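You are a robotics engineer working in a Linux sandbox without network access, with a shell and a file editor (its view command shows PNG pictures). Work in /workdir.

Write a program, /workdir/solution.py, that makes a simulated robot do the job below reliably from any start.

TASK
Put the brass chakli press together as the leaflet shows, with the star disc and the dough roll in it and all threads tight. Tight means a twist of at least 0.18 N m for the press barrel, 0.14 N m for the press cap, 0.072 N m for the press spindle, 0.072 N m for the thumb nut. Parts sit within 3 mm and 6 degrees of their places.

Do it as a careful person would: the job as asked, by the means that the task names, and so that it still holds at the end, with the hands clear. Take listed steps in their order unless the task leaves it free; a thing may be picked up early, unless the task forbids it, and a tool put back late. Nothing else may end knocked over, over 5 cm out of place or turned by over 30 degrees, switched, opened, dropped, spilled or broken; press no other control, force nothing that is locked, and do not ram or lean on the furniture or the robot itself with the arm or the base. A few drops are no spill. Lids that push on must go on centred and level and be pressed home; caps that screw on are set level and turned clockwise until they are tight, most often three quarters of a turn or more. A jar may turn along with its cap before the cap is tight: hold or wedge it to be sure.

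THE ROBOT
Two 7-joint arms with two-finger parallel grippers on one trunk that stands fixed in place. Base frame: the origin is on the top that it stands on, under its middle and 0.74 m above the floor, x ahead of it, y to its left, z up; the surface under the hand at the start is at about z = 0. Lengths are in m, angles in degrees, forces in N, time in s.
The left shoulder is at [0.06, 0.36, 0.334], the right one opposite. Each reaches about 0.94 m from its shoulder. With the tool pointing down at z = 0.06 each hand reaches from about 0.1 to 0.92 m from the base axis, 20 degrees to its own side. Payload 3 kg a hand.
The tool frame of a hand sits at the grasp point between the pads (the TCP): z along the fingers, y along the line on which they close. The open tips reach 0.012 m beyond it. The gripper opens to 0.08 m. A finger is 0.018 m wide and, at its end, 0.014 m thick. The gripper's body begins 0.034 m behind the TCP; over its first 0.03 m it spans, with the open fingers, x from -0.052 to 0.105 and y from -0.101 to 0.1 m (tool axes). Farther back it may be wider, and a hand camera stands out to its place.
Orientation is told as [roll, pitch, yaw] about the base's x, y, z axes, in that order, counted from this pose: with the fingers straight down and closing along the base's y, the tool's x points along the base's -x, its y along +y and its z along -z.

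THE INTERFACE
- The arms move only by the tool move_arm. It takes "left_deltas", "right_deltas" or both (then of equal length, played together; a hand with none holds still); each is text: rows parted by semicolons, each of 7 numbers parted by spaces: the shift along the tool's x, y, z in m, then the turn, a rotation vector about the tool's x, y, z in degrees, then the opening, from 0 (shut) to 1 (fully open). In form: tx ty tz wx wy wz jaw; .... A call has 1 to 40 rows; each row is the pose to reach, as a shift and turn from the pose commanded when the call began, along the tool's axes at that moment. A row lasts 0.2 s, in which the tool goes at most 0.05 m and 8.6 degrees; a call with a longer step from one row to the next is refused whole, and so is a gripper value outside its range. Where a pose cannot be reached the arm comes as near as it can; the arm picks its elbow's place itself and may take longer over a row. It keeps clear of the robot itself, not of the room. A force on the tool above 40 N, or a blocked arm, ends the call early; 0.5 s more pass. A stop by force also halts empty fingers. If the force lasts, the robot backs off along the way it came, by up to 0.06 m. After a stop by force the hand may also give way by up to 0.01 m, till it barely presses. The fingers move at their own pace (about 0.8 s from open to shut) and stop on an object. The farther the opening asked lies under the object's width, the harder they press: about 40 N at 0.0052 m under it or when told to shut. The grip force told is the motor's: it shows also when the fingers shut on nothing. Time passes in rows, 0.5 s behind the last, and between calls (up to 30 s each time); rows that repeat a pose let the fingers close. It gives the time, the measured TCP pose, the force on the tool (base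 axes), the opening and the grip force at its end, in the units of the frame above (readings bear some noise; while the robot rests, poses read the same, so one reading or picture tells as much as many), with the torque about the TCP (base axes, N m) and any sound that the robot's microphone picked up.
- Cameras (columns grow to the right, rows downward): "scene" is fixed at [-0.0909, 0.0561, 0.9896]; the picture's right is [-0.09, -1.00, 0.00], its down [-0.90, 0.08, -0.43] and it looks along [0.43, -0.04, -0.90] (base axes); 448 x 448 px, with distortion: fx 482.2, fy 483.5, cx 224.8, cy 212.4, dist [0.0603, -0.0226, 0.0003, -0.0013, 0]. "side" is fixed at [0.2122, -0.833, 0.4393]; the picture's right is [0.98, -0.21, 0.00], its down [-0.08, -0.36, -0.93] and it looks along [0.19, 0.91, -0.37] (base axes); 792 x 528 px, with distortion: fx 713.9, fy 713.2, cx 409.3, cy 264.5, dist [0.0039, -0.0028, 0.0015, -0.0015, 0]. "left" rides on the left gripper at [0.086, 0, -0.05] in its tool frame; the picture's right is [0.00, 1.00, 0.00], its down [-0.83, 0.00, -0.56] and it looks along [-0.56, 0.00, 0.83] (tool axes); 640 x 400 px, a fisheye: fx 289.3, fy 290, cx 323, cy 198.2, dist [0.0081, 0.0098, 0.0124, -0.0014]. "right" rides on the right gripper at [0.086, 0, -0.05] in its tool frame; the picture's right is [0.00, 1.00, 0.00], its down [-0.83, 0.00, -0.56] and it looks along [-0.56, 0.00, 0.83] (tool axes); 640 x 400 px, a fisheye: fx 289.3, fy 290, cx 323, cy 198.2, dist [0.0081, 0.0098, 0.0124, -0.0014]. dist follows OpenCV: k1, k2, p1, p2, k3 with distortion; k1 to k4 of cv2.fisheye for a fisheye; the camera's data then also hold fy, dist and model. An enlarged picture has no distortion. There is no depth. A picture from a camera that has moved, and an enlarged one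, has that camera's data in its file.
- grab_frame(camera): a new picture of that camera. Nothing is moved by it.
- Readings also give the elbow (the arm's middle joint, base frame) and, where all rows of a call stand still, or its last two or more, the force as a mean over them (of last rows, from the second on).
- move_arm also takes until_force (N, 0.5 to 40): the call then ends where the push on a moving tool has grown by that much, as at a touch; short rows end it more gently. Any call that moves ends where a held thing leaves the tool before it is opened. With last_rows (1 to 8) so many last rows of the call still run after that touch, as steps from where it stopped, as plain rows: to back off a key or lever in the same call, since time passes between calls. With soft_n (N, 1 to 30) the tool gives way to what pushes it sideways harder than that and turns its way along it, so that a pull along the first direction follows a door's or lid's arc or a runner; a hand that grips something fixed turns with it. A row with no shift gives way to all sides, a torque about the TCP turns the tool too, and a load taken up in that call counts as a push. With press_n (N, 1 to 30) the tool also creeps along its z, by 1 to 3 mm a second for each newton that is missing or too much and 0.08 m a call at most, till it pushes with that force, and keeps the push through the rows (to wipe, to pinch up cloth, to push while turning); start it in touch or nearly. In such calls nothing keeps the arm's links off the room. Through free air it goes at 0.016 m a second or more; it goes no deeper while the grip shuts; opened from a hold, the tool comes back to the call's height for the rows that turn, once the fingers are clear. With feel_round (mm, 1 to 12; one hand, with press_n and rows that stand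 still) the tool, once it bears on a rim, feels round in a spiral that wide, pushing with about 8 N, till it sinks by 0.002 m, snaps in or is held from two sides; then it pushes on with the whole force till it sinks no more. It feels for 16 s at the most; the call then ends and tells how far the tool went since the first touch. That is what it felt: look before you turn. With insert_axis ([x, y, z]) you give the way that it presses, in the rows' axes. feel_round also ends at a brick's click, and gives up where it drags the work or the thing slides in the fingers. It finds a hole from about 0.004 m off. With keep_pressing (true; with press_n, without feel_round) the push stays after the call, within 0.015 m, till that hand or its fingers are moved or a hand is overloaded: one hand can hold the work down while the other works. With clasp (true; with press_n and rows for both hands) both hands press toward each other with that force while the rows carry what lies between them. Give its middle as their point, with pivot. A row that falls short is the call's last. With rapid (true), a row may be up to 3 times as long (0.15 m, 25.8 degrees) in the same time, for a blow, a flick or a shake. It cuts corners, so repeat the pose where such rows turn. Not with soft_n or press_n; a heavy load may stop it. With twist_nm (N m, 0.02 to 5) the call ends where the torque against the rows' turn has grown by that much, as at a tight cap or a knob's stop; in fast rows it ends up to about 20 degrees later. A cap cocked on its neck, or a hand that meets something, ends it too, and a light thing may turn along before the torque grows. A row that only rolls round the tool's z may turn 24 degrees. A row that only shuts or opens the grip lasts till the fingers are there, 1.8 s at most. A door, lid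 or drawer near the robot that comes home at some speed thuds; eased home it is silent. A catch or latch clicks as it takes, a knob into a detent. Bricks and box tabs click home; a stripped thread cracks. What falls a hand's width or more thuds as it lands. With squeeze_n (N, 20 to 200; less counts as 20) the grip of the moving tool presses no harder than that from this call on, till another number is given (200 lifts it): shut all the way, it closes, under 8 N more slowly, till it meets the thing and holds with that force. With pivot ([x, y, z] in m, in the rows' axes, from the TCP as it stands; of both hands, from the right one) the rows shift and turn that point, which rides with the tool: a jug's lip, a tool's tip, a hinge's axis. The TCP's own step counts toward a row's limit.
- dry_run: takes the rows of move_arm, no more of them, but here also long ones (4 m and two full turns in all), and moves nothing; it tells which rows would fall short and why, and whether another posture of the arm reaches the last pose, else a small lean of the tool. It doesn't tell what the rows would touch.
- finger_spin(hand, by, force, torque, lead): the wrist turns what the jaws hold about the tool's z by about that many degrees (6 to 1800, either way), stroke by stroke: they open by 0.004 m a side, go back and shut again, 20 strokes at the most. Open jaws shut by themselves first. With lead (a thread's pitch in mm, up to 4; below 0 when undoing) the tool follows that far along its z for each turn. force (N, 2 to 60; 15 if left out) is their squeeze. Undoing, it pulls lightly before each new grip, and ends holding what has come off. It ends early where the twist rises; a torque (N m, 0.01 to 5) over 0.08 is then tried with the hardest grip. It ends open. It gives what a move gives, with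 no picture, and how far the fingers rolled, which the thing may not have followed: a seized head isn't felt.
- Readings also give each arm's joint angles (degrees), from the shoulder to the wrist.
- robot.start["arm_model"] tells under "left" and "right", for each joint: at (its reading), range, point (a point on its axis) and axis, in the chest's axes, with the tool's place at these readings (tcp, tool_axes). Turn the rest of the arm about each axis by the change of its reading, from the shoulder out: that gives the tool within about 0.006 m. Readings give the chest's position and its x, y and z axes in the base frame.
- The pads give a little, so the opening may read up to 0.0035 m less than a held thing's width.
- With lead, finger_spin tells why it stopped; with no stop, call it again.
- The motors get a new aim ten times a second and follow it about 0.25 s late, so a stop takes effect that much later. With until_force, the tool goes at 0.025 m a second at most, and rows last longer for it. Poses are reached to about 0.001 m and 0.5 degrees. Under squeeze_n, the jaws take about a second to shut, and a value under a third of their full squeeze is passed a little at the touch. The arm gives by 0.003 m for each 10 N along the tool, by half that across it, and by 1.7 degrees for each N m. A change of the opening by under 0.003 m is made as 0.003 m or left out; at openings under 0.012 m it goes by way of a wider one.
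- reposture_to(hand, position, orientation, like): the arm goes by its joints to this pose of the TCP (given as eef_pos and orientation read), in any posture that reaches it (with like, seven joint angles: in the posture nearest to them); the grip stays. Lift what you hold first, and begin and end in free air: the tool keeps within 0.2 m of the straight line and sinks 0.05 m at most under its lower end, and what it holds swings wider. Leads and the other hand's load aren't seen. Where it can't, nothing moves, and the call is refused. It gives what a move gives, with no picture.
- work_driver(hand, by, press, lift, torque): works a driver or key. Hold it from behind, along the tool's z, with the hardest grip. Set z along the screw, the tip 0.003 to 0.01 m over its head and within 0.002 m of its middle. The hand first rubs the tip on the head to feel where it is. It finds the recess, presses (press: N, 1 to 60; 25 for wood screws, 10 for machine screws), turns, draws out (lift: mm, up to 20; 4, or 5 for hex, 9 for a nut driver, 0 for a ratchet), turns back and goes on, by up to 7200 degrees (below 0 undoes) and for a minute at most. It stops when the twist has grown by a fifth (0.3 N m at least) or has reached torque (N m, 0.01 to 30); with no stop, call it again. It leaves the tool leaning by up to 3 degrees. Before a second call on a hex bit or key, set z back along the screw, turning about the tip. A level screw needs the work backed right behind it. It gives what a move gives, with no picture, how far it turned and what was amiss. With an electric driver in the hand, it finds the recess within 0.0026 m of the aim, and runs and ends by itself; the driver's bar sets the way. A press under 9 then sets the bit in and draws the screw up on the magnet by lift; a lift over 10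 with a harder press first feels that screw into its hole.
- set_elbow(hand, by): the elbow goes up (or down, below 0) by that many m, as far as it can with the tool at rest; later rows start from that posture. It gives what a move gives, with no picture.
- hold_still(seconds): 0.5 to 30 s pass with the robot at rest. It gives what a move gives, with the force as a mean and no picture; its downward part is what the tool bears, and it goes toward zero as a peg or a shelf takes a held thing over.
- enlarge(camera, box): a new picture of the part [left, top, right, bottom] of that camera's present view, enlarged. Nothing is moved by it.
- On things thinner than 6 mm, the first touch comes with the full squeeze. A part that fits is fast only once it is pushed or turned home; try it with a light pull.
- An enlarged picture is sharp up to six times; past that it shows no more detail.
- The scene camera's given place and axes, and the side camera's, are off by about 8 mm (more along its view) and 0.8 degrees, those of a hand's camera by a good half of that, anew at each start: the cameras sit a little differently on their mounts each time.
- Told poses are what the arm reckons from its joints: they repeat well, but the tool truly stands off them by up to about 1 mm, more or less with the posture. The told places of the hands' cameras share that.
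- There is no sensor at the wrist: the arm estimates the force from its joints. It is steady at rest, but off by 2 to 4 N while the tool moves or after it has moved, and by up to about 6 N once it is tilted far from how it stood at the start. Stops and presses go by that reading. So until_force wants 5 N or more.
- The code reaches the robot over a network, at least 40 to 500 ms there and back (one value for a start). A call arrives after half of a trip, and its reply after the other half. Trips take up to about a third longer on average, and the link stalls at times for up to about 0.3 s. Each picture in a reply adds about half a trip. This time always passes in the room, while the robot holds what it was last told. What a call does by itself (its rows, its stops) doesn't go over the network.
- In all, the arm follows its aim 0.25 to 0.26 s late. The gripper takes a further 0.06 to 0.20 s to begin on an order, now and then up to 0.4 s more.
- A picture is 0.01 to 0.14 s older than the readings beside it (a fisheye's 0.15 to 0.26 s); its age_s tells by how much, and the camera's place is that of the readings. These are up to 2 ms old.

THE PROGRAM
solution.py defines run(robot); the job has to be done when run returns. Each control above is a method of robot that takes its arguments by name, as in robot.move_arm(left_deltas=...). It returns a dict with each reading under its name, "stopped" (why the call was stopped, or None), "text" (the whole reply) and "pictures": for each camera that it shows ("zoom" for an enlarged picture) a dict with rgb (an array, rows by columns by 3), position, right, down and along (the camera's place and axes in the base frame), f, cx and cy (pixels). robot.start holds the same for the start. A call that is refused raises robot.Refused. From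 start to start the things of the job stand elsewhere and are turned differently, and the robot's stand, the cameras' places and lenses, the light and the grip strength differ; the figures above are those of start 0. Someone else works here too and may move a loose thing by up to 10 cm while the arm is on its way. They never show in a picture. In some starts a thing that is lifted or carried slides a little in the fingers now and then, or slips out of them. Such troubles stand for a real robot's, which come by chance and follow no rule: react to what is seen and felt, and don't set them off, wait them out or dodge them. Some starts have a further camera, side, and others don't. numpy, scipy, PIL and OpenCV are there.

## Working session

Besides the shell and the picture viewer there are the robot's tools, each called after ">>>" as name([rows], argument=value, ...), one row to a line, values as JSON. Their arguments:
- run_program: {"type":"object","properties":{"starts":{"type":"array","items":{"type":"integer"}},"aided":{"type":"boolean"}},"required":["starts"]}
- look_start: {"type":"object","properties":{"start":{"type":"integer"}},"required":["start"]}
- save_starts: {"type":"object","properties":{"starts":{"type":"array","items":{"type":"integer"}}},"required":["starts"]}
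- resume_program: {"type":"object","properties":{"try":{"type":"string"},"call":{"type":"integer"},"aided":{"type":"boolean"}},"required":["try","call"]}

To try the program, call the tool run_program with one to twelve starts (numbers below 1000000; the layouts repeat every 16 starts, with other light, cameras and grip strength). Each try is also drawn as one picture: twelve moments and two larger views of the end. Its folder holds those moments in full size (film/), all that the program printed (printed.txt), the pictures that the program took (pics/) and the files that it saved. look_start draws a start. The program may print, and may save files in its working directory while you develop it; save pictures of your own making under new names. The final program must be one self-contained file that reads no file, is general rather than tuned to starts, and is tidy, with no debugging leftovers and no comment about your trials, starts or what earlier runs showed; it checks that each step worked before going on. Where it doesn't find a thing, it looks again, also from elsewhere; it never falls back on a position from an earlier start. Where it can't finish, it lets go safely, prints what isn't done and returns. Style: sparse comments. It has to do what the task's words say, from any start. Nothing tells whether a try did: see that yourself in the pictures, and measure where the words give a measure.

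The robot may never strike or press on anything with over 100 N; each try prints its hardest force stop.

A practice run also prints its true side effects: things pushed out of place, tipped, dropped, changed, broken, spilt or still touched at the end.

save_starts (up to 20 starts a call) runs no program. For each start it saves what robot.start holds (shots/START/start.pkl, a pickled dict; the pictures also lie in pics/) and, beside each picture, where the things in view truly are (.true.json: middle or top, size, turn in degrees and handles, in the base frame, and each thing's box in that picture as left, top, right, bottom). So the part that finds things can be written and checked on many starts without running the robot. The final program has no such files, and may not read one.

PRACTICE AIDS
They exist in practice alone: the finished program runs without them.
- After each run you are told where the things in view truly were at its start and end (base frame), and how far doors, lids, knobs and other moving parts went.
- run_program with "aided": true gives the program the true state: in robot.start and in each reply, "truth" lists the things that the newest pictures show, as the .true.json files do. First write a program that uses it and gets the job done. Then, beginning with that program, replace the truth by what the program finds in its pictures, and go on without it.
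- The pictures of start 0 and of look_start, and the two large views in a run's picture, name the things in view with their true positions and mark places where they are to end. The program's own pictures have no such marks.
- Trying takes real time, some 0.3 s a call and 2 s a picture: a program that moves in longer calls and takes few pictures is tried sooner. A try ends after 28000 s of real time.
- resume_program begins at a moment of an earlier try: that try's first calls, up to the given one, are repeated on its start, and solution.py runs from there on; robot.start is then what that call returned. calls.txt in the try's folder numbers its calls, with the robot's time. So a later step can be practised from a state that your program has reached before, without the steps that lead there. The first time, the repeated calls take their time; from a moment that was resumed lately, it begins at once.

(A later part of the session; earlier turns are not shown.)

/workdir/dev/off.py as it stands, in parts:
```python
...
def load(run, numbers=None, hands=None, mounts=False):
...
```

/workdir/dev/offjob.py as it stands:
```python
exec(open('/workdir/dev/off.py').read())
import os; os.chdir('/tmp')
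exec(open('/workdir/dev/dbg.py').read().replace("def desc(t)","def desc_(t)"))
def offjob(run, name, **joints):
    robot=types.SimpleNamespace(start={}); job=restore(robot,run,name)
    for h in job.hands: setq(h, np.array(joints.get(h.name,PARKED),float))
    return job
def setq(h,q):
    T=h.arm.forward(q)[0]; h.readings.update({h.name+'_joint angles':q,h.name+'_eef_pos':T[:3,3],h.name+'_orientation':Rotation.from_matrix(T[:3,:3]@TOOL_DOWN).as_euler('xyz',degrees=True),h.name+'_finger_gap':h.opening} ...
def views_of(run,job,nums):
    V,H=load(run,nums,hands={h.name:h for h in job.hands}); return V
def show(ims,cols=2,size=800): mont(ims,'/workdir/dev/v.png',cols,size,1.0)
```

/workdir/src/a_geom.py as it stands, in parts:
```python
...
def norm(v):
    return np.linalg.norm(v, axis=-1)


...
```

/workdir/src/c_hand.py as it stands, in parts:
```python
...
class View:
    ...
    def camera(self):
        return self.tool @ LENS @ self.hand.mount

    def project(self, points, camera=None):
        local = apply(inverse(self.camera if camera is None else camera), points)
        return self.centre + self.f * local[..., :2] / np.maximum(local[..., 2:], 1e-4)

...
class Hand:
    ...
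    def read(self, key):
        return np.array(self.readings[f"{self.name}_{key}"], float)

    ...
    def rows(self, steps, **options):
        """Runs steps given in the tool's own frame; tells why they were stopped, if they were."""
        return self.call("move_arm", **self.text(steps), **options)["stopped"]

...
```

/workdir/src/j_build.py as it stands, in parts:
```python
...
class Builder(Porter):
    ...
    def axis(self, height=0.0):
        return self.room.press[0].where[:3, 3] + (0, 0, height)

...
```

>>> resume_program(try="runs/032_start1", call=666, aided=true)

```text
start 1: the program crashed; ended at 1086 s after 28 calls; force stops 0; side effects: press spindle is still touched; picture: runs/035_start1/film.png
truly, at the start (base frame, m): press ring middle [0.285, 0.13, 0.007], turned -90.0 degrees; star disc middle [0.365, 0.345, 0.023], turned -90.0 degrees; dough roll middle [0.249, 0.357, 0.033], turned -167.0 degrees; press piston middle [0.29, 0.432, 0.025], turned 76.0 degrees; press crank middle [0.227, -0.101, 0.03], turned 18.0 degrees; press barrel middle [0.338, -0.219, 0.03], turned -123.0 degrees; press cap middle [0.238, 0.006, 0.022], turned -133.0 degrees; press spindle middle [0.36, -0.15, 0.059], turned 90.0 degrees; thumb nut middle [0.282, -0.212, 0.009], turned 71.0 degrees; chakli press leaflet middle [0.552, 0.065, 0.133], turned -88.0 degrees; sieve disc middle [0.365, 0.275, 0.023], turned -90.0 degrees; ribbon disc middle [0.365, 0.415, 0.023], turned -90.0 degrees; white crank board middle [0.305, -0.085, 0.022], turned -90.0 degrees; white disc board middle [0.305, 0.345, 0.011], turned -90.0 degrees; checked cloth middle [0.521, 0.595, 0.018], its own corners [[0.556, 0.496, 0.001], [0.459, 0.538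, 0.001], [0.415, 0.545, 0.002], [0.58, 0.735, 0.004]], 29% lying open
truly, at the end (base frame, m): press ring middle [0.287, 0.148, 0.007], turned 25.0 degrees; press crank middle [0.227, -0.101, 0.03], turned 18.0 degrees; press barrel middle [0.287, 0.148, 0.051], turned -176.0 degrees; press cap middle [0.286, 0.149, 0.101], turned 4.0 degrees; press spindle middle [0.286, 0.149, 0.139], turned -30.0 degrees; thumb nut middle [0.282, -0.212, 0.009], turned 71.0 degrees; sieve disc middle [0.365, 0.275, 0.023], turned -90.0 degrees; white disc board middle [0.305, 0.345, 0.011], turned -90.0 degrees; chakli press leaflet middle [0.552, 0.065, 0.133], turned -88.0 degrees; white crank board middle [0.305, -0.085, 0.022], turned -90.0 degrees; ribbon disc middle [0.365, 0.415, 0.023], turned -90.0 degrees
z 166.5 Fz 0.0 Tz 0.06 yaw -123 gap 17.0
1 z 165.6 Fz 8.1 Tz -0.07 yaw -123 gap 17.0 None
2 z 165.1 Fz -1.4 Tz 0.06 yaw -123 gap 17.0 None
3 z 165.0 Fz 16.3 Tz -0.02 yaw -123 gap 17.0 None
4 z 165.0 Fz 14.4 Tz 0.06 yaw -123 gap 17.0 None
5 z 163.0 Fz 4.0 Tz 0.04 yaw -123 gap 17.0 None
6 z 163.1 Fz 3.2 Tz 0.03 yaw -123 gap 17.0 None
7 z 163.0 Fz 6.4 Tz 0.00 yaw -123 gap 16.7 None
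8 z 163.1 Fz 6.6 Tz 0.06 yaw -123 gap 16.7 None
9 z 163.0 Fz 9.0 Tz -0.01 yaw -123 gap 16.7 None
10 z 163.0 Fz 16.5 Tz 0.00 yaw -123 gap 16.7 None
11 z 163.0 Fz 18.2 Tz -0.10 yaw -123 gap 16.7 None
again z 166.5 Fz -1.0 Tz 0.11 yaw -123 gap 16.7
1 z 165.7 Fz -0.5 Tz 0.08 yaw -123 gap 16.7 None
2 z 165.1 Fz -1.1 Tz 0.18 yaw -123 gap 17.0 None
3 z 164.8 Fz 2.6 Tz 0.02 yaw -123 gap 17.0 None
turn z 164.2 Fz 0.6 Tz 0.10 yaw -143 gap 16.7 None
turn z 163.2 Fz -1.4 Tz 0.14 yaw -163 gap 17.0 None
turn z 163.5 Fz -0.8 Tz 0.14 yaw 177 gap 16.7 None
turn z 163.2 Fz -1.2 Tz 0.13 yaw 157 gap 16.7 None
turn z 163.4 Fz 3.3 Tz -0.00 yaw 137 gap 16.7 None
turn z 163.7 Fz 2.7 Tz 0.00 yaw 117 gap 16.7 None
Traceback (most recent call last):
  File "solution.py", line 2160, in run
    h.sunk = 0.003; h.release(0.012); h.move(pointing_down(place, h.yaw), pace=0.01); h.grasp(0.018); print('again', st(h))
                                                                                      ~~~~~~~^^^^^^^
  File "solution.py", line 354, in grasp
    raise Trouble(f"the {self.name} hand missed its grip")
<run_path>.Trouble: the right hand missed its grip
```

View /workdir/runs/035_start1/film.png

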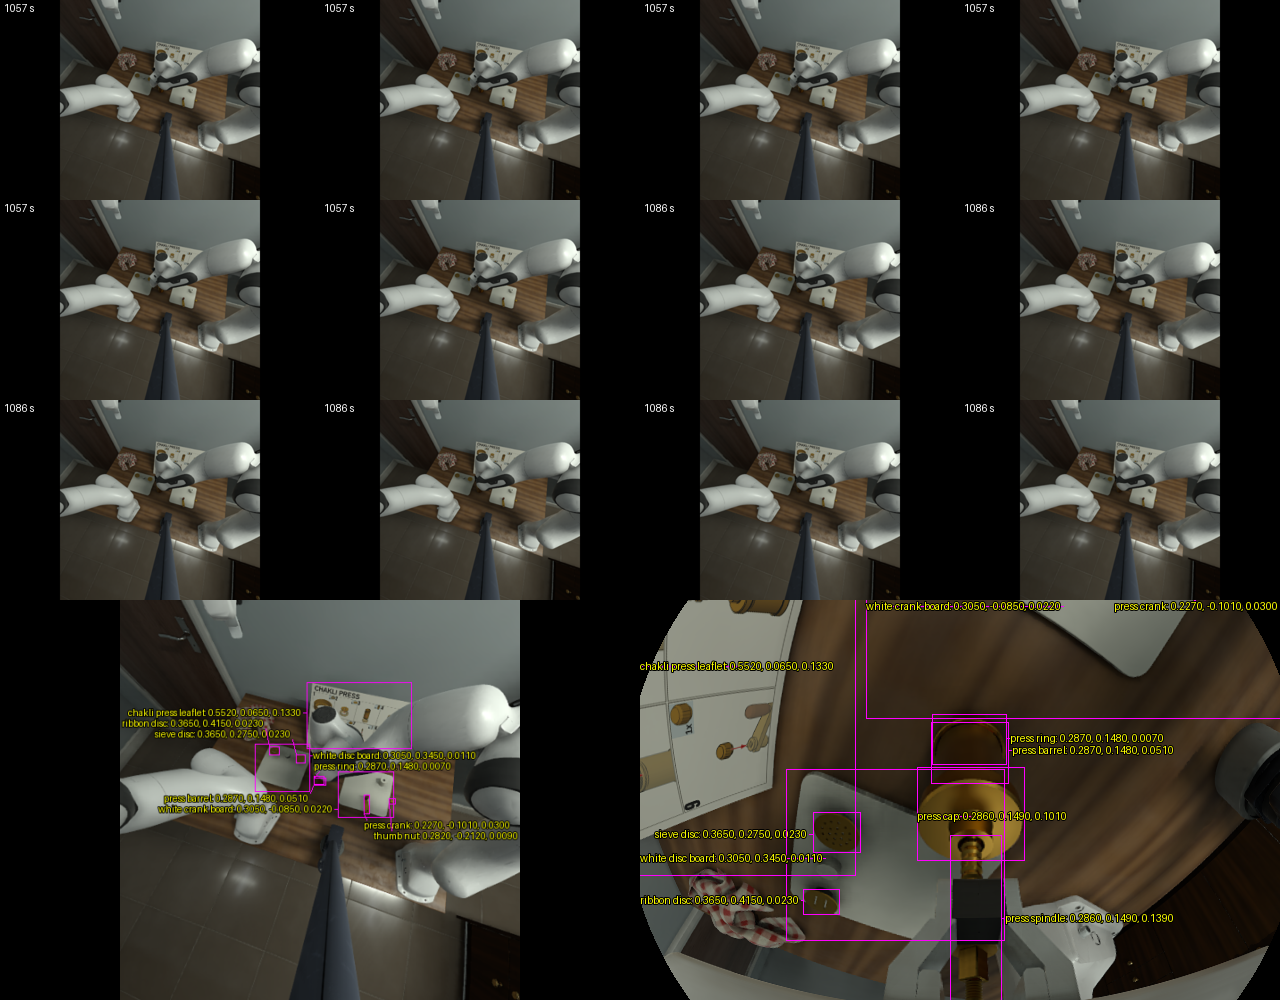

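```bash
cd /workdir; cat runs/035_start1/log.txt | cut -c1-220 | sed 's/q\[[^]]*\]//; s/move_arm//'; ls runs/035_start1/film
```

```text
   #534  2 rows to 0 0 0.001 0 0 0 0  -> r t1058.6 p[0.2918, 0.1338, 0.1656] o[0.0, -0.3, -123.0] F[-4.9, -2.7, 8.1] Tz-0.07 gap0.0170 g43   
   #535  2 rows to 0 0 0.001 0 0 0 0  -> r t1059.5 p[0.2918, 0.1337, 0.1651] o[0.0, -0.3, -123.0] F[-1.8, 0.2, -1.4] Tz0.06 gap0.0170 g42   
   #536  2 rows to 0 0 0.001 0 0 0 0  -> r t1060.7 p[0.2921, 0.1338, 0.165] o[0.1, -0.3, -123.0] F[-5.5, -5.0, 16.3] Tz-0.02 gap0.0170 g43   
   #537  2 rows to 0 0 0.001 0 0 0 0  -> r t1061.7 p[0.2924, 0.1343, 0.165] o[0.1, -0.3, -122.9] F[-4.8, -3.7, 14.4] Tz0.06 gap0.0170 g43   
   #538  2 rows to 0 0 0.001 0 0 0 0  -> r t1062.7 p[0.2922, 0.1341, 0.163] o[0.0, -0.3, -122.9] F[-3.2, -1.9, 4.0] Tz0.04 gap0.0170 g43   
   #539  2 rows to 0 0 0.001 0 0 0 0  -> r t1063.7 p[0.2922, 0.1342, 0.1631] o[0.0, -0.2, -122.9] F[-2.3, -0.9, 3.2] Tz0.03 gap0.0170 g43   
   #540  2 rows to 0 0 0.001 0 0 0 0  -> r t1064.7 p[0.2921, 0.1343, 0.163] o[0.0, -0.2, -122.9] F[-3.3, -2.1, 6.4] Tz0.00 gap0.0167 g43   
   #541  2 rows to 0 0 0.001 0 0 0 0  -> r t1065.7 p[0.292, 0.1347, 0.1631] o[0.0, -0.2, -122.9] F[-2.3, -1.3, 6.6] Tz0.06 gap0.0167 g43   
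   #542  2 rows to 0 0 0.001 0 0 0 0  -> r t1066.7 p[0.2922, 0.1344, 0.163] o[-0.1, -0.1, -122.9] F[-3.3, -1.6, 9.0] Tz-0.01 gap0.0167 g44   
   #543  2 rows to 0 0 0.001 0 0 0 0  -> r t1067.7 p[0.2923, 0.1352, 0.163] o[0.0, -0.1, -122.9] F[-5.2, -3.9, 16.5] Tz0.00 gap0.0167 g43   
   #544  2 rows to 0 0 0.001 0 0 0 0  -> r t1068.7 p[0.2924, 0.1352, 0.163] o[-0.1, 0.0, -122.9] F[-4.9, -3.4, 18.2] Tz-0.10 gap0.0167 g43   
   #545  1 rows to 0 0 0 0 0 0 0.36  -> r t1070.1 p[0.2922, 0.1352, 0.163] o[-0.1, -0.1, -122.9] F[-1.3, -0.1, -0.2] Tz0.06 gap0.0288 g0   
   #546  1 rows to 0 0 -0.009 0 0 0 0.36  -> r t1071.0 p[0.2917, 0.1341, 0.1647] o[-0.1, -0.1, -122.9] F[-1.1, 0.4, -0.2] Tz0.09 gap0.0288 g0   
   #547  1 rows to -0.0002 0.0005 -0.0018 -0.1 0.1 -0 0.36  -> r t1071.8 p[0.2929, 0.1335, 0.1667] o[-0.1, -0.1, -122.9] F[-1.5, 1.1, -1.1] Tz0.11 gap0.0288 g0   
   #548  1 rows to 0 0 0 0 0 0 0  -> r t1072.8 p[0.2925, 0.1337, 0.1665] o[0.0, -0.1, -122.9] F[-1.4, 2.2, -1.0] Tz0.11 gap0.0167 g43   
   #549  2 rows to 0 0 0.001 0 0 0 0  -> r t1073.8 p[0.2923, 0.1336, 0.1657] o[0.0, 0.0, -122.9] F[-0.5, 2.5, -0.5] Tz0.08 gap0.0167 g43   
   #550  2 rows to 0 0 0.001 0 0 0 0  -> r t1074.7 p[0.292, 0.1335, 0.1651] o[0.0, -0.1, -122.9] F[-0.2, 1.9, -1.1] Tz0.18 gap0.0170 g43   
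   #551  2 rows to 0 0 0.001 0 0 0 0  -> r t1075.7 p[0.2921, 0.1338, 0.1648] o[0.0, -0.1, -122.9] F[-0.3, 2.5, 2.6] Tz0.02 gap0.0170 g42   
   #552  2 rows to 0 0 0 0 0 20 0  -> r t1076.7 p[0.2921, 0.1336, 0.1642] o[0.1, 0.1, -143.2] F[-2.1, 3.2, 0.6] Tz0.10 gap0.0167 g43   
   #553  2 rows to 0 0 0 0 0 20 0  -> r t1077.9 p[0.2922, 0.133, 0.1632] o[0.2, 0.2, -163.1] F[-1.2, 1.7, -1.4] Tz0.14 gap0.0170 g43   
   #554  2 rows to 0 0 0 0 0 20 0  -> r t1078.9 p[0.2928, 0.1342, 0.1635] o[0.2, 0.3, 176.9] F[0.0, 2.8, -0.8] Tz0.14 gap0.0167 g43   
   #555  2 rows to 0 0 0 0 0 20 0  -> r t1079.8 p[0.2929, 0.1337, 0.1632] o[0.1, 0.1, 156.8] F[1.2, 0.8, -1.2] Tz0.13 gap0.0167 g42   
   #556  2 rows to 0 0 0 0 0 20 0  -> r t1080.9 p[0.2929, 0.1342, 0.1634] o[-0.1, -0.1, 136.9] F[-3.9, 0.2, 3.3] Tz-0.00 gap0.0167 g43   
   #557  2 rows to 0 0 0 0 0 20 0  -> r t1082.0 p[0.2926, 0.1337, 0.1637] o[-0.3, 0.2, 117.2] F[-1.1, 1.3, 2.7] Tz0.00 gap0.0167 g43   
   #558  1 rows to 0 0 0 0 0 0 0.36  -> r t1082.9 p[0.2924, 0.1337, 0.1632] o[0.3, 0.3, 117.1] F[0.1, 0.7, -0.4] Tz0.11 gap0.0288 g0   
   #559  1 rows to 0 0 -0.004 0 0 0 0.36  -> r t1083.7 p[0.2924, 0.1336, 0.1678] o[0.2, 0.3, 117.1] F[-0.5, 0.3, -1.5] Tz0.11 gap0.0288 g0   
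   #560  1 rows to -0.0003 0.0003 0.0013 0.2 -0.3 -0 0.36  -> r t1084.5 p[0.2921, 0.1335, 0.1666] o[-0.3, -0.1, 117.1] F[-0.2, 0.6, -0.7] Tz0.08 gap0.0288 g0   
   #561  1 rows to 0 0 0 0 0 0 0  -> r t1085.7 p[0.2922, 0.1334, 0.1665] o[-0.3, -0.1, 117.1] F[0.4, -0.9, -1.3] Tz0.14 gap0.0000 g33   
00_1057s.png
01_1057s.png
02_1057s.png
03_1057s.png
04_1057s.png
05_1057s.png
06_1086s.png
07_1086s.png
08_1086s.png
09_1086s.png
10_1086s.png
11_1086s.png
```

```bash
cd /workdir; for r in 032_start1 032_start11; do sed -n '/CHECKPOINT cap/,$p' runs/$r/log.txt | grep TRUTH | tr '|' '\n' | grep "ring\|barrel\|cap\|spindle\|piston\|dough\|star" | sed 's/TRUTH//; s/\[[0-9]*, -*[0-9]*\] t/t/' | paste - - - - - - - | head -9; done; grep -n "sound" runs/032_start1/log.txt | head -5 | cut -c1-60,200-400; python3 - <<'E'
import pickle,glob
for run in ('032_start1','032_start11'):
    last=None
    for f in sorted(glob.glob(f'/workdir/runs/{run}/v*.pkl')):
        d=pickle.load(open(f,'rb')); T=d['truth']
        g=lambda n:(T[n]['yaw'],T[n]['foot_top_z'][0],T[n]['tilt']) if n in T else None
        s=[g('press '+n) for n in ('ring','barrel','cap','spindle','piston')]
        if s!=last and s[3] and s[3][1]>0.05 and s[3][1]<0.12: print(run,d['call'],s)
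        last=s
E
```

```text
 ring t0 z[0, 14] 	 star disc t0 z[3, 5] 	 dough roll t0 z[5, 55] 	 piston t0 z[55, 88] 	 barrel t0 z[5, 95] 	 cap t0 z[85, 112] 	 spindle t0 z[8, 110] 
 ring t0 z[0, 14] 	 star disc t0 z[3, 5] 	 dough roll t0 z[5, 55] 	 piston t0 z[55, 88] 	 barrel t0 z[5, 95] 	 cap t0 z[85, 112] 	 spindle t0 z[160, 262] 
 ring t1 z[0, 15] 	 star disc t1 z[3, 6] 	 dough roll t1 z[4, 55] 	 piston t1 z[53, 87] 	 barrel t1 z[5, 96] 	 cap t1 z[86, 114] 	 spindle t1 z[87, 189] 
 ring t0 z[0, 14] 	 star disc t0 z[3, 5] 	 dough roll t0 z[4, 54] 	 piston t0 z[53, 87] 	 barrel t0 z[5, 95] 	 cap t0 z[86, 113] 	 spindle t0 z[87, 189] 
 ring t0 z[0, 14] 	 star disc t0 z[3, 5] 	 dough roll t0 z[4, 54] 	 piston t0 z[53, 87] 	 barrel t0 z[5, 95] 	 cap t0 z[86, 113] 	 spindle t0 z[86, 189] 
 ring t0 z[0, 14] 	 star disc t0 z[3, 5] 	 dough roll t0 z[4, 54] 	 piston t0 z[53, 87] 	 barrel t0 z[5, 95] 	 cap t0 z[86, 113] 	 spindle t0 z[86, 189] 
 ring t0 z[0, 14] 	 star disc t0 z[3, 5] 	 dough roll t0 z[4, 54] 	 piston t0 z[53, 86] 	 barrel t0 z[5, 95] 	 cap t0 z[86, 113] 	 spindle t0 z[86, 189] 
 ring t0 z[0, 14] 	 star disc t0 z[3, 5] 	 dough roll t0 z[4, 54] 	 piston t0 z[53, 87] 	 barrel t0 z[5, 95] 	 cap t0 z[86, 113] 	 spindle t0 z[86, 189] 
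 ring t0 z[0, 14] 	 star disc t0 z[3, 5] 	 dough roll t0 z[5, 55] 	 piston t0 z[55, 88] 	 barrel t0 z[5, 95] 	 cap t0 z[85, 112] 	 spindle t0 z[8, 110] 
 ring t0 z[0, 14] 	 star disc t0 z[3, 5] 	 dough roll t0 z[5, 55] 	 piston t0 z[55, 88] 	 barrel t0 z[5, 95] 	 cap t0 z[85, 112] 	 spindle t0 z[88, 190] 
 ring t0 z[0, 14] 	 star disc t0 z[3, 5] 	 dough roll t0 z[5, 55] 	 piston t0 z[55, 88] 	 barrel t0 z[5, 95] 	 cap t0 z[85, 112] 	 spindle t0 z[88, 190] 
 ring t0 z[0, 14] 	 star disc t0 z[3, 5] 	 dough roll t0 z[5, 55] 	 piston t0 z[55, 88] 	 barrel t0 z[5, 95] 	 cap t0 z[85, 112] 	 spindle t0 z[88, 190] 
 ring t0 z[0, 14] 	 star disc t0 z[3, 5] 	 dough roll t0 z[5, 55] 	 piston t0 z[55, 88] 	 barrel t0 z[5, 95] 	 cap t0 z[85, 112] 	 spindle t0 z[88, 190] 
 ring t0 z[0, 14] 	 star disc t0 z[3, 5] 	 dough roll t0 z[5, 55] 	 piston t0 z[55, 88] 	 barrel t0 z[5, 95] 	 cap t0 z[85, 112] 	 spindle t0 z[88, 190] 
 ring t0 z[0, 14] 	 star disc t0 z[3, 5] 	 dough roll t0 z[5, 55] 	 piston t0 z[55, 88] 	 barrel t0 z[5, 95] 	 cap t0 z[85, 112] 	 spindle t0 z[88, 190] 
 ring t0 z[0, 14] 	 star disc t0 z[3, 5] 	 dough roll t0 z[5, 55] 	 piston t0 z[55, 88] 	 barrel t0 z[5, 95] 	 cap t0 z[85, 112] 	 spindle t0 z[88, 190] 
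 ring t0 z[0, 14] 	 star disc t0 z[3, 5] 	 dough roll t0 z[5, 55] 	 piston t0 z[55, 88] 	 barrel t0 z[5, 95] 	 cap t0 z[85, 112] 	 spindle t0 z[88, 190] 
032_start1 559 [(-150.0, 0.0, 0), (10.0, 0.005, 0), (-170.0, 0.085, 0), (-1.0, 0.108, 0), (-163.0, 0.055, 0)]
032_start1 629 [(128.0, 0.0, 0), (-73.0, 0.006, 0), (106.0, 0.087, 0), (69.0, 0.088, 0), (117.0, 0.055, 0)]
032_start1 674 [(100.0, 0.0, 0), (-100.0, 0.006, 0), (80.0, 0.087, 0), (42.0, 0.088, 0), (90.0, 0.055, 0)]
032_start1 693 [(72.0, 0.0, 0), (-128.0, 0.006, 0), (52.0, 0.087, 0), (14.0, 0.088, 0), (63.0, 0.055, 0)]
032_start1 713 [(13.0, 0.0, 0), (172.0, 0.006, 0), (-8.0, 0.087, 0), (-45.0, 0.088, 0), (6.0, 0.055, 0)]
032_start1 745 [(79.0, 0.0, 0), (-123.0, 0.006, 0), (56.0, 0.087, 0), (19.0, 0.088, 0), (79.0, 0.055, 0)]
032_start1 765 [(51.0, 0.0, 0), (-151.0, 0.006, 0), (29.0, 0.087, 0), (-9.0, 0.088, 0), (53.0, 0.055, 0)]
032_start11 581 [(141.0, 0.0, 0), (117.0, 0.005, 0), (-28.0, 0.085, 0), (31.0, 0.088, 0), (-118.0, 0.055, 0)]
032_start11 658 [(126.0, 0.0, 0), (102.0, 0.005, 0), (-43.0, 0.085, 0), (17.0, 0.088, 0), (-133.0, 0.055, 0)]
```

```bash
cd /workdir; cat > dev/t42.py <<'E'
exec(open('/workdir/dev/offjob.py').read())
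ims=[]
for run in ('032_start1','032_start2','032_start11'):
    for name in ('barrel','dough','piston'):
        d=pickle.load(open(f'/workdir/runs/{run}/state_{name}.pkl','rb')); job=offjob(run,name)
        V=views_of(run,job,[d['views']-1,d['views']]); v=V[0]
        c=v.project(job.axis(0.08)); r=int(v.f*0.045/norm(job.axis(0.08)-v.camera[:3,3])); x,y=c.astype(int)
        ims.append(np.clip(v.rgb[max(0,y-r):y+r,max(0,x-r):x+r,::-1]*1.5,0,255).astype(np.uint8))
show(ims,3,300)
E
python3 dev/t42.py; grep -h -i "thud\|crack\|click\|heard" runs/032*/log.txt | grep -o "{'.*" | sed "s/{'press_n.*g[0-9]* q//" | cut -c1-200 | sort | uniq -c | head
```

```text
(no output)
```

View /workdir/dev/v.png

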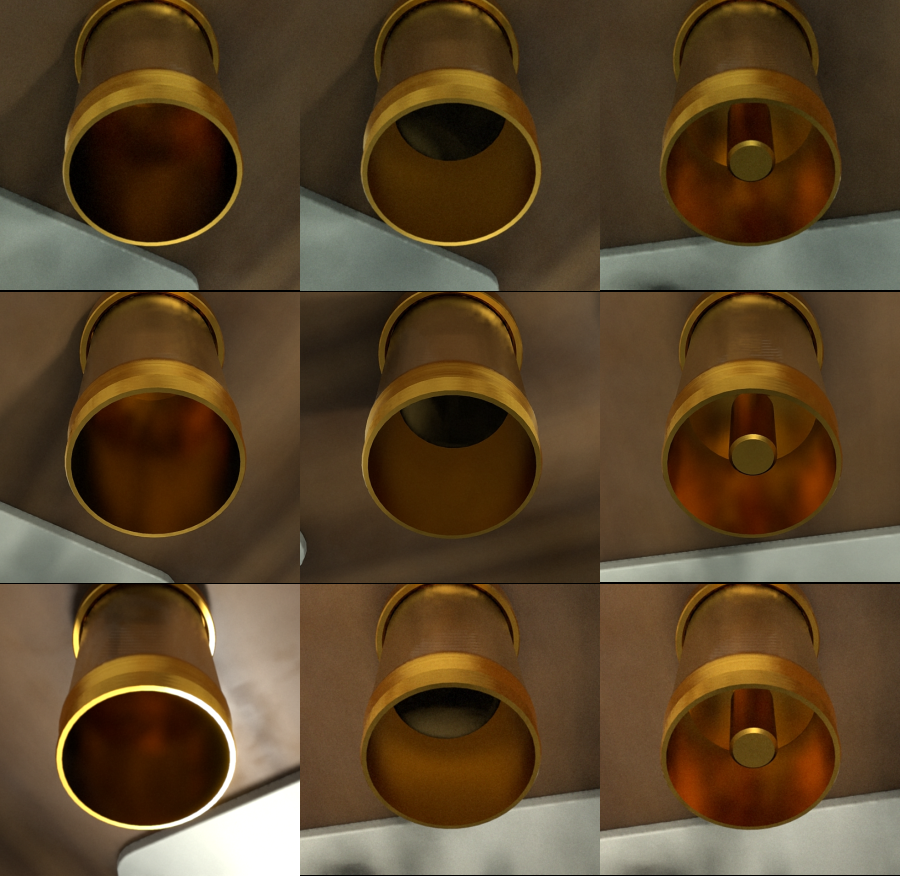

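```bash
cd /workdir && wc -l src/*.py && cat src/a_geom.py src/b_arm.py src/c_hand.py
```

```text
   94 src/a_geom.py
  107 src/b_arm.py
  193 src/c_hand.py
  136 src/d_shapes.py
  275 src/e_vision.py
  186 src/f_find.py
  196 src/g_motion.py
  250 src/h_grips.py
  297 src/i_job.py
  315 src/j_build.py
 2049 total
"""Puts the brass chakli press together with two arms and their wrist cameras."""
import contextlib
from dataclasses import dataclass, field, replace

import cv2
import numpy as np
from scipy.spatial.transform import Rotation

MM = 0.001
EX, EY, EZ = np.eye(3)
HANDS = ("left", "right")
TOOL_DOWN = np.diag([-1.0, 1.0, -1.0])


class Trouble(Exception):
    """A step went wrong in a way that a new look and a new attempt may mend."""


# ---------------------------------------------------------------- geometry

def unit(v):
    v = np.asarray(v, float)
    return v / np.maximum(np.linalg.norm(v, axis=-1, keepdims=True), 1e-12)


def norm(v):
    return np.linalg.norm(v, axis=-1)


def pose(position=(0, 0, 0), axes=np.eye(3)):
    t = np.eye(4)
    t[:3, :3], t[:3, 3] = axes, position
    return t


def turn(axis, degrees):
    return pose(axes=Rotation.from_rotvec(unit(axis) * np.radians(degrees)).as_matrix())


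def shift(x=0.0, y=0.0, z=0.0):
    return pose((x, y, z))


def twist(six):
    return pose(six[:3], Rotation.from_rotvec(six[3:]).as_matrix())


def inverse(t):
    return pose(-t[:3, :3].T @ t[:3, 3], t[:3, :3].T)


def apply(t, points):
    return np.asarray(points) @ t[:3, :3].T + t[:3, 3]


def angle(a, b):
    return np.degrees(np.arccos(np.clip(np.sum(unit(a) * unit(b), axis=-1), -1, 1)))


def rotvec(axes):
    return Rotation.from_matrix(axes).as_rotvec()


def frame(position, z, x_hint=EX):
    z = unit(z)
    y = np.cross(z, x_hint)
    y = unit(y if norm(y) > 1e-3 else np.cross(z, EY + 0.3 * EZ))
    return pose(position, np.column_stack([np.cross(y, z), y, z]))


def blend(a, b, share):
    axes = a[:3, :3] @ Rotation.from_rotvec(share * rotvec(a[:3, :3].T @ b[:3, :3])).as_matrix()
    return pose(a[:3, 3] + share * (b[:3, 3] - a[:3, 3]), axes)


def pointing_down(position, yaw):
    return pose(position) @ turn(EZ, yaw) @ pose(axes=TOOL_DOWN)


def heading(t):
    return np.degrees(np.arctan2(t[1, 0], t[0, 0]))


def lean(t):
    return angle(t[:3, 2], EZ)


def ring_of(count, radius, z=0.0):
    a = np.linspace(0, 2 * np.pi, count, endpoint=False)
    return np.column_stack([radius * np.cos(a), radius * np.sin(a), np.full(count, z)])


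def wrap(degrees, period=360.0):
    return (degrees + period / 2) % period - period / 2


# ---------------------------------------------------------------- the arm

class Kinematics:
    """One arm, from the model that the robot tells. Works on stacks of postures (degrees)."""

    def __init__(self, model, chest):
        self.zero = np.array(model["at"])
        self.low, self.high = np.array(model["range"]).T
        self.axes = unit(np.array(model["axis"]) @ chest[:3, :3].T)
        self.points = apply(chest, model["point"])
        tool_axes = Rotation.from_matrix(np.array(model["tool_axes"]).T).as_matrix()
        self.tool = chest @ pose(model["tcp"], tool_axes)
        self.cross = np.array([np.cross(np.eye(3), a) for a in self.axes])
        self.shoulder = self.points[1]
        self.column = np.array([(*self.shoulder[:2], z, 0.078) for z in np.arange(0.0, 0.36, 0.04)])
        self.easy = np.array([0.0, 0.0, 0.0, 125.0, 0.0, 55.0, -45.0])
        self.weights = np.array([0.5, 0.6, 1.0, 0.3, 1.0, 0.6, 0.15])
        self.link_of, self.centres, self.radii = self._link_balls()

    def _link_balls(self):
        shoulder, upper, elbow, wrist = self.points[1:5]
        forearm = self.axes[4] * np.sign(self.axes[4] @ (wrist - elbow))
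        balls = [(0, shoulder + s * self.axes[1], 0.055) for s in (-0.075, 0.075)]
        balls += [(2, shoulder + s * (upper - shoulder), 0.065) for s in (0.4, 0.7, 1.0)]
        balls += [(3, elbow + s * self.axes[3], 0.06) for s in (-0.05, 0.05)]
        balls += [(4, wrist - s * forearm, 0.06) for s in (0.38, 0.3, 0.22)]
        balls += [(4, wrist - s * forearm - d * np.sign(shoulder[1]) * self.axes[5], 0.05)
                  for s in (0.14, 0.07, 0.0) for d in (0.0, 0.07)]
        balls += [(5, apply(self.tool, (0, 0, -z)), 0.05) for z in (0.145, 0.19, 0.24)]
        balls += [(5, (wrist + apply(self.tool, (0, 0, -0.207))) / 2, 0.055)]
        return tuple(np.array(column) for column in zip(*balls))

    def links(self, q):
        moved, out = np.tile(np.eye(4), (len(q), 1, 1)), []
        for k, a in enumerate(np.radians(q - self.zero).T):
            r = (np.eye(3) + np.sin(a)[:, None, None] * self.cross[k]
                 + (1 - np.cos(a))[:, None, None] * (self.cross[k] @ self.cross[k]))
            step = np.zeros_like(moved)
            step[:, :3, :3], step[:, :3, 3], step[:, 3, 3] = r, self.points[k] - r @ self.points[k], 1
            moved = moved @ step
            out.append(moved)
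        return np.stack(out, axis=1)

    def forward(self, q):
        return self.links(np.atleast_2d(q))[:, 6] @ self.tool

    def balls(self, q):
        links = self.links(np.atleast_2d(q))[:, self.link_of]
        return np.einsum("nkij,kj->nki", links[..., :3, :3], self.centres) + links[..., :3, 3]

    def margin(self, q):
        return np.minimum(q - self.low, self.high - q)

    def strain(self, q):
        near_limit = np.maximum(0, 1 - self.margin(q) / 25)
        return np.sum(self.weights * ((q - self.easy) / 90) ** 2 + 4 * near_limit ** 2, axis=-1)

    def solve(self, goals, q, relax=0.0, rounds=12):
        """Damped least squares; with relax the spare freedom is used to ease the posture."""
        q = np.array(q, float)
        for k in range(rounds + 1):
            links = self.links(q)
            tool = links[:, 6] @ self.tool
            miss = np.hstack([goals[:, :3, 3] - tool[:, :3, 3],
                              0.3 * rotvec(goals[:, :3, :3] @ tool[:, :3, :3].transpose(0, 2, 1))])
            if k == rounds:
                return q, norm(miss) < 0.5 * MM
            axes = np.einsum("nkij,kj->nki", links[..., :3, :3], self.axes)
            points = np.einsum("nkij,kj->nki", links[..., :3, :3], self.points) + links[..., :3, 3]
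            jac = np.concatenate([np.cross(axes, tool[:, None, :3, 3] - points), 0.3 * axes], axis=2)
            pull = np.zeros_like(q)
            if np.any(relax) and k < rounds - 5:
                slope = (2 * self.weights * (q - self.easy) / 90 ** 2
                         + 8 / 25 * np.maximum(0, 1 - (self.high - q) / 25)
                         - 8 / 25 * np.maximum(0, 1 - (q - self.low) / 25))
                pull = -np.reshape(relax, (-1, 1)) * np.clip(8 * slope, -0.12, 0.12)
            miss = miss - np.einsum("nki,nk->ni", jac, pull)
            gram = jac.transpose(0, 2, 1) @ jac + 2e-4 * np.eye(6)
            step = pull + (jac @ np.linalg.solve(gram, miss[..., None]))[..., 0]
            step /= np.maximum(1, np.abs(step).max(axis=1, keepdims=True) / 0.45)
            q = np.clip(q + np.degrees(step), self.low + 1, self.high - 1)

    def postures(self, goals):
        """For each goal several postures (goal, choice, joint) and their strain, inf where it fails."""
        goals = np.asarray(goals)
        toward = goals[:, :3, 3] - 0.15 * goals[:, :3, 2] - self.shoulder
        bearing = np.degrees(np.arctan2(toward[:, 1], toward[:, 0])) * np.sign(self.axes[0, 2])
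        kinds = [(0, 0, 0, 0), (-50, -30, 60, 50), (50, -30, -60, -50), (20, 20, -20, 90), (-20, 20, 20, -90),
                 (-25, 45, 45, -45), (25, 45, -45, 45)]
        relax = np.tile([1, 1, 1, 1, 1, 0, 0], len(goals))
        seeds = np.tile(self.easy, (len(goals), len(kinds), 1))
        seeds[:, :, [0, 1, 2, 4]] = kinds
        seeds[:, :, 0] += bearing[:, None]
        seeds, goals = seeds.reshape(-1, 7), np.repeat(goals, len(kinds), axis=0)
        for rounds in (6, 34):
            local = self.forward(seeds)[:, :3, :3].transpose(0, 2, 1) @ goals[:, :3, :3]
            roll = np.degrees(np.arctan2(local[:, 1, 0] - local[:, 0, 1], local[:, 0, 0] + local[:, 1, 1]))
            seeds[:, 6] = self.easy[6] + wrap(seeds[:, 6] + roll * self.roll_sign - self.easy[6])
            seeds, reached = self.solve(goals, seeds, relax, rounds)
        strain = np.where(reached & (self.margin(seeds).min(axis=1) > 3), self.strain(seeds), np.inf)
        return seeds.reshape(-1, len(kinds), 7), strain.reshape(-1, len(kinds))

    @property
    def roll_sign(self):
        return np.sign(self.axes[6] @ self.tool[:3, 2])


LENS = pose((0.086, 0, -0.05), np.column_stack([EY, unit((-0.8275, 0, -0.5615)), unit((-0.5615, 0, 0.8275))]))
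FULL_GAP = 0.08
PARKED = np.array([20.0, -45.0, 0.0, 105.0, 0.0, 120.0, -45.0])


@dataclass
class View:
    """An undistorted picture with the tool's pose; the hand knows how its camera sits."""
    rgb: np.ndarray
    f: float
    centre: np.ndarray
    hand: "Hand"
    tool: np.ndarray
    gap: float
    shades: np.ndarray
    others: list = field(default_factory=list)
    maps: dict = field(default_factory=dict)

    @property
    def camera(self):
        return self.tool @ LENS @ self.hand.mount

    def project(self, points, camera=None):
        local = apply(inverse(self.camera if camera is None else camera), points)
        return self.centre + self.f * local[..., :2] / np.maximum(local[..., 2:], 1e-4)

    def inside(self, pixels, border=0):
        size = np.array(self.rgb.shape[1::-1])
        return np.all((pixels >= border) & (pixels <= size - 1 - border), axis=-1)

    def from_tool(self):
        back = inverse(self.tool)
        return replace(self, tool=np.eye(4), shades=self.shades[:0], others=[t.moved(back) for t in self.others])


class Hand:
    """One arm with its gripper and camera. All hands share the newest readings."""

    def __init__(self, robot, name, readings):
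        self.robot, self.name, self.readings = robot, name, readings
        start = robot.start
        chest = pose(start["chest position"], np.array(start["chest axes"]).T)
        self.arm = Kinematics(start["arm_model"][name], chest)
        self.lens = {key: start["pictures"][name][key] for key in ("f", "cx", "cy")}
        self.picture_size = np.array(start["pictures"][name]["rgb"].shape[1::-1])
        self.side = np.sign(self.arm.shoulder[1])
        self.mount = np.eye(4)
        self.colours = None
        self.opening = min(FULL_GAP, self.gap)
        self.load = None
        self.sunk = 0.0
        self.other = None

    def read(self, key):
        return np.array(self.readings[f"{self.name}_{key}"], float)

    @property
    def tool(self):
        axes = Rotation.from_euler("xyz", self.read("orientation"), degrees=True).as_matrix()
        return pose(self.read("eef_pos"), axes @ TOOL_DOWN)

    @property
    def joints(self):
        return self.read("joint angles")

    @property
    def winding(self):
        """How far the wrist is rolled clockwise from the middle of its range."""
        return (self.joints[6] - self.arm.easy[6]) * self.arm.roll_sign

    def wound(self, winding):
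        return np.append(self.joints[:6], self.arm.easy[6] + winding * self.arm.roll_sign)

    @property
    def yaw(self):
        return heading(self.tool @ pose(axes=TOOL_DOWN))

    @property
    def held(self):
        return self.load.moved(self.tool)

    @property
    def gap(self):
        return float(self.read("finger_gap"))

    @property
    def roll_torque(self):
        return float(self.read("wrist_torque") @ self.tool[:3, 2])

    def call(self, control, **arguments):
        try:
            reply = getattr(self.robot, control)(**arguments)
        except self.robot.Refused as refusal:
            raise Trouble(f"{control} was refused: {refusal}") from refusal
        gap = self.gap
        if "time" in reply:
            self.readings.update(reply)
        if self.load and (self.gap < gap - 0.004 or "left the tool" in (reply.get("stopped") or "")):
            name, self.load = self.load.shape.name, None
            raise Trouble(f"the {name} slipped out of the hand")
        return reply

    def text(self, steps):
        rows = [(*t[:3, 3], *np.degrees(rotvec(t[:3, :3])), self.opening / FULL_GAP) for t in steps]
        return {f"{self.name}_deltas": "; ".join(" ".join(f"{v:.5f}" for v in row) for row in rows)}

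    def rows(self, steps, **options):
        """Runs steps given in the tool's own frame; tells why they were stopped, if they were."""
        return self.call("move_arm", **self.text(steps), **options)["stopped"]

    def step(self, change, pace=0.025, spin=7.0, **options):
        degrees = np.degrees(norm(rotvec(change[:3, :3])))
        count = int(np.clip(np.ceil(max(norm(change[:3, 3]) / pace, degrees / spin)), 1, 40))
        return self.rows([blend(np.eye(4), change, k / count) for k in range(1, count + 1)], **options)

    def move(self, goal, **options):
        return self.step(inverse(self.tool) @ goal, **options)

    def creep(self, goal, force=8.0):
        """Goes straight to the goal, mending its course on the way; tells whether a touch stopped it."""
        for short, pace in ((9 * MM, 5 * MM), (3 * MM, 2 * MM), (0.0, 1.5 * MM)):
            way = goal[:3, 3] - self.tool[:3, 3]
            if short == 0 or norm(way) > short + 2 * MM:
                if self.move(pose(-short * unit(way)) @ goal, pace=pace, spin=2.0, until_force=force):
                    return True
        return False

    def roll(self, degrees, spin=20.0):
        count = int(np.clip(np.ceil(abs(degrees) / spin), 1, 40))
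        return self.rows([turn(EZ, degrees * k / count) for k in range(1, count + 1)])

    def strain(self, steps, push):
        """Runs steps under a push along the tool, giving way sideways so that nothing is tipped."""
        self.sunk = push * 0.4 * MM
        stopped = self.rows(steps, press_n=push, soft_n=2)
        if stopped:
            raise Trouble(f"the {self.name} hand was stopped: {stopped}")

    def rest(self, seconds=0.5):
        self.call("hold_still", seconds=seconds)

    def jaws(self, opening):
        self.opening = float(np.clip(opening, 0, FULL_GAP))
        self.rows([np.eye(4)])

    def grasp(self, width, opening=0.0):
        self.jaws(opening)
        if self.gap > width:
            self.rest()
        if abs(self.gap - width + 0.001) > 0.004:
            raise Trouble(f"the {self.name} hand missed its grip")

    def release(self, spare):
        """Opens the jaws; after a push the arm's aim lies too deep, so it is drawn back as well."""
        self.load = None
        self.jaws(self.gap + spare)
        if self.sunk:
            self.rows([shift(z=-self.sunk - 1 * MM)])
            self.sunk = 0.0

    def repose(self, joints):
        """Goes straight by the joints, in parts where the tool would swing wide."""
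        tools = self.arm.forward(np.linspace(self.joints, joints, 21))
        places, goal = tools[:, :3, 3], tools[-1]
        astray = norm(places - np.linspace(places[0], places[-1], 21)).max()
        if astray > 0.16 or places[:, 2].min() < places[[0, -1], 2].min() - 0.035:
            self.repose((self.joints + joints) / 2)
            return self.repose(joints)
        angles = Rotation.from_matrix(goal[:3, :3] @ TOOL_DOWN).as_euler("xyz", degrees=True)
        reply = self.call("reposture_to", hand=self.name, position=goal[:3, 3].tolist(),
                          orientation=angles.tolist(), like=np.asarray(joints).tolist())
        if reply["stopped"]:
            raise Trouble(f"the {self.name} arm was stopped: {reply['stopped']}")

    def look(self, points, margin, others=()):
        """Takes an enlarged picture of some points and a margin round them."""
        local = apply(inverse(self.tool @ LENS @ self.mount), np.atleast_2d(points))
        pixels = self.lens["f"] * np.arctan2(norm(local[:, :2]), local[:, 2])[:, None] * unit(local[:, :2])
        extra = self.lens["f"] * np.arctan2(margin, norm(local))[:, None]
        low, high = (pixels - extra).min(axis=0), (pixels + extra).max(axis=0)
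        middle = (low + high) / 2 + (self.lens["cx"], self.lens["cy"])
        half = np.clip((high - low).max() / 2, 45, self.picture_size[1] / 2)
        middle = np.clip(middle, half, self.picture_size - half)
        box = [int(v) for v in (*(middle - half), *(middle + half))]
        shot = self.call("enlarge", camera=self.name, box=box)["pictures"]["zoom"]
        shades = np.vstack([hand.bulk(hand.joints) for hand in (self, self.other)])
        others = [*others, self.held] if self.load else list(others)
        return View(shot["rgb"], shot["f"], np.array([shot["cx"], shot["cy"]]), self, self.tool, self.gap, shades, others)

    def bulk(self, joints):
        return np.vstack([np.column_stack([self.arm.balls(joints)[0], self.arm.radii]), self.arm.column])
```

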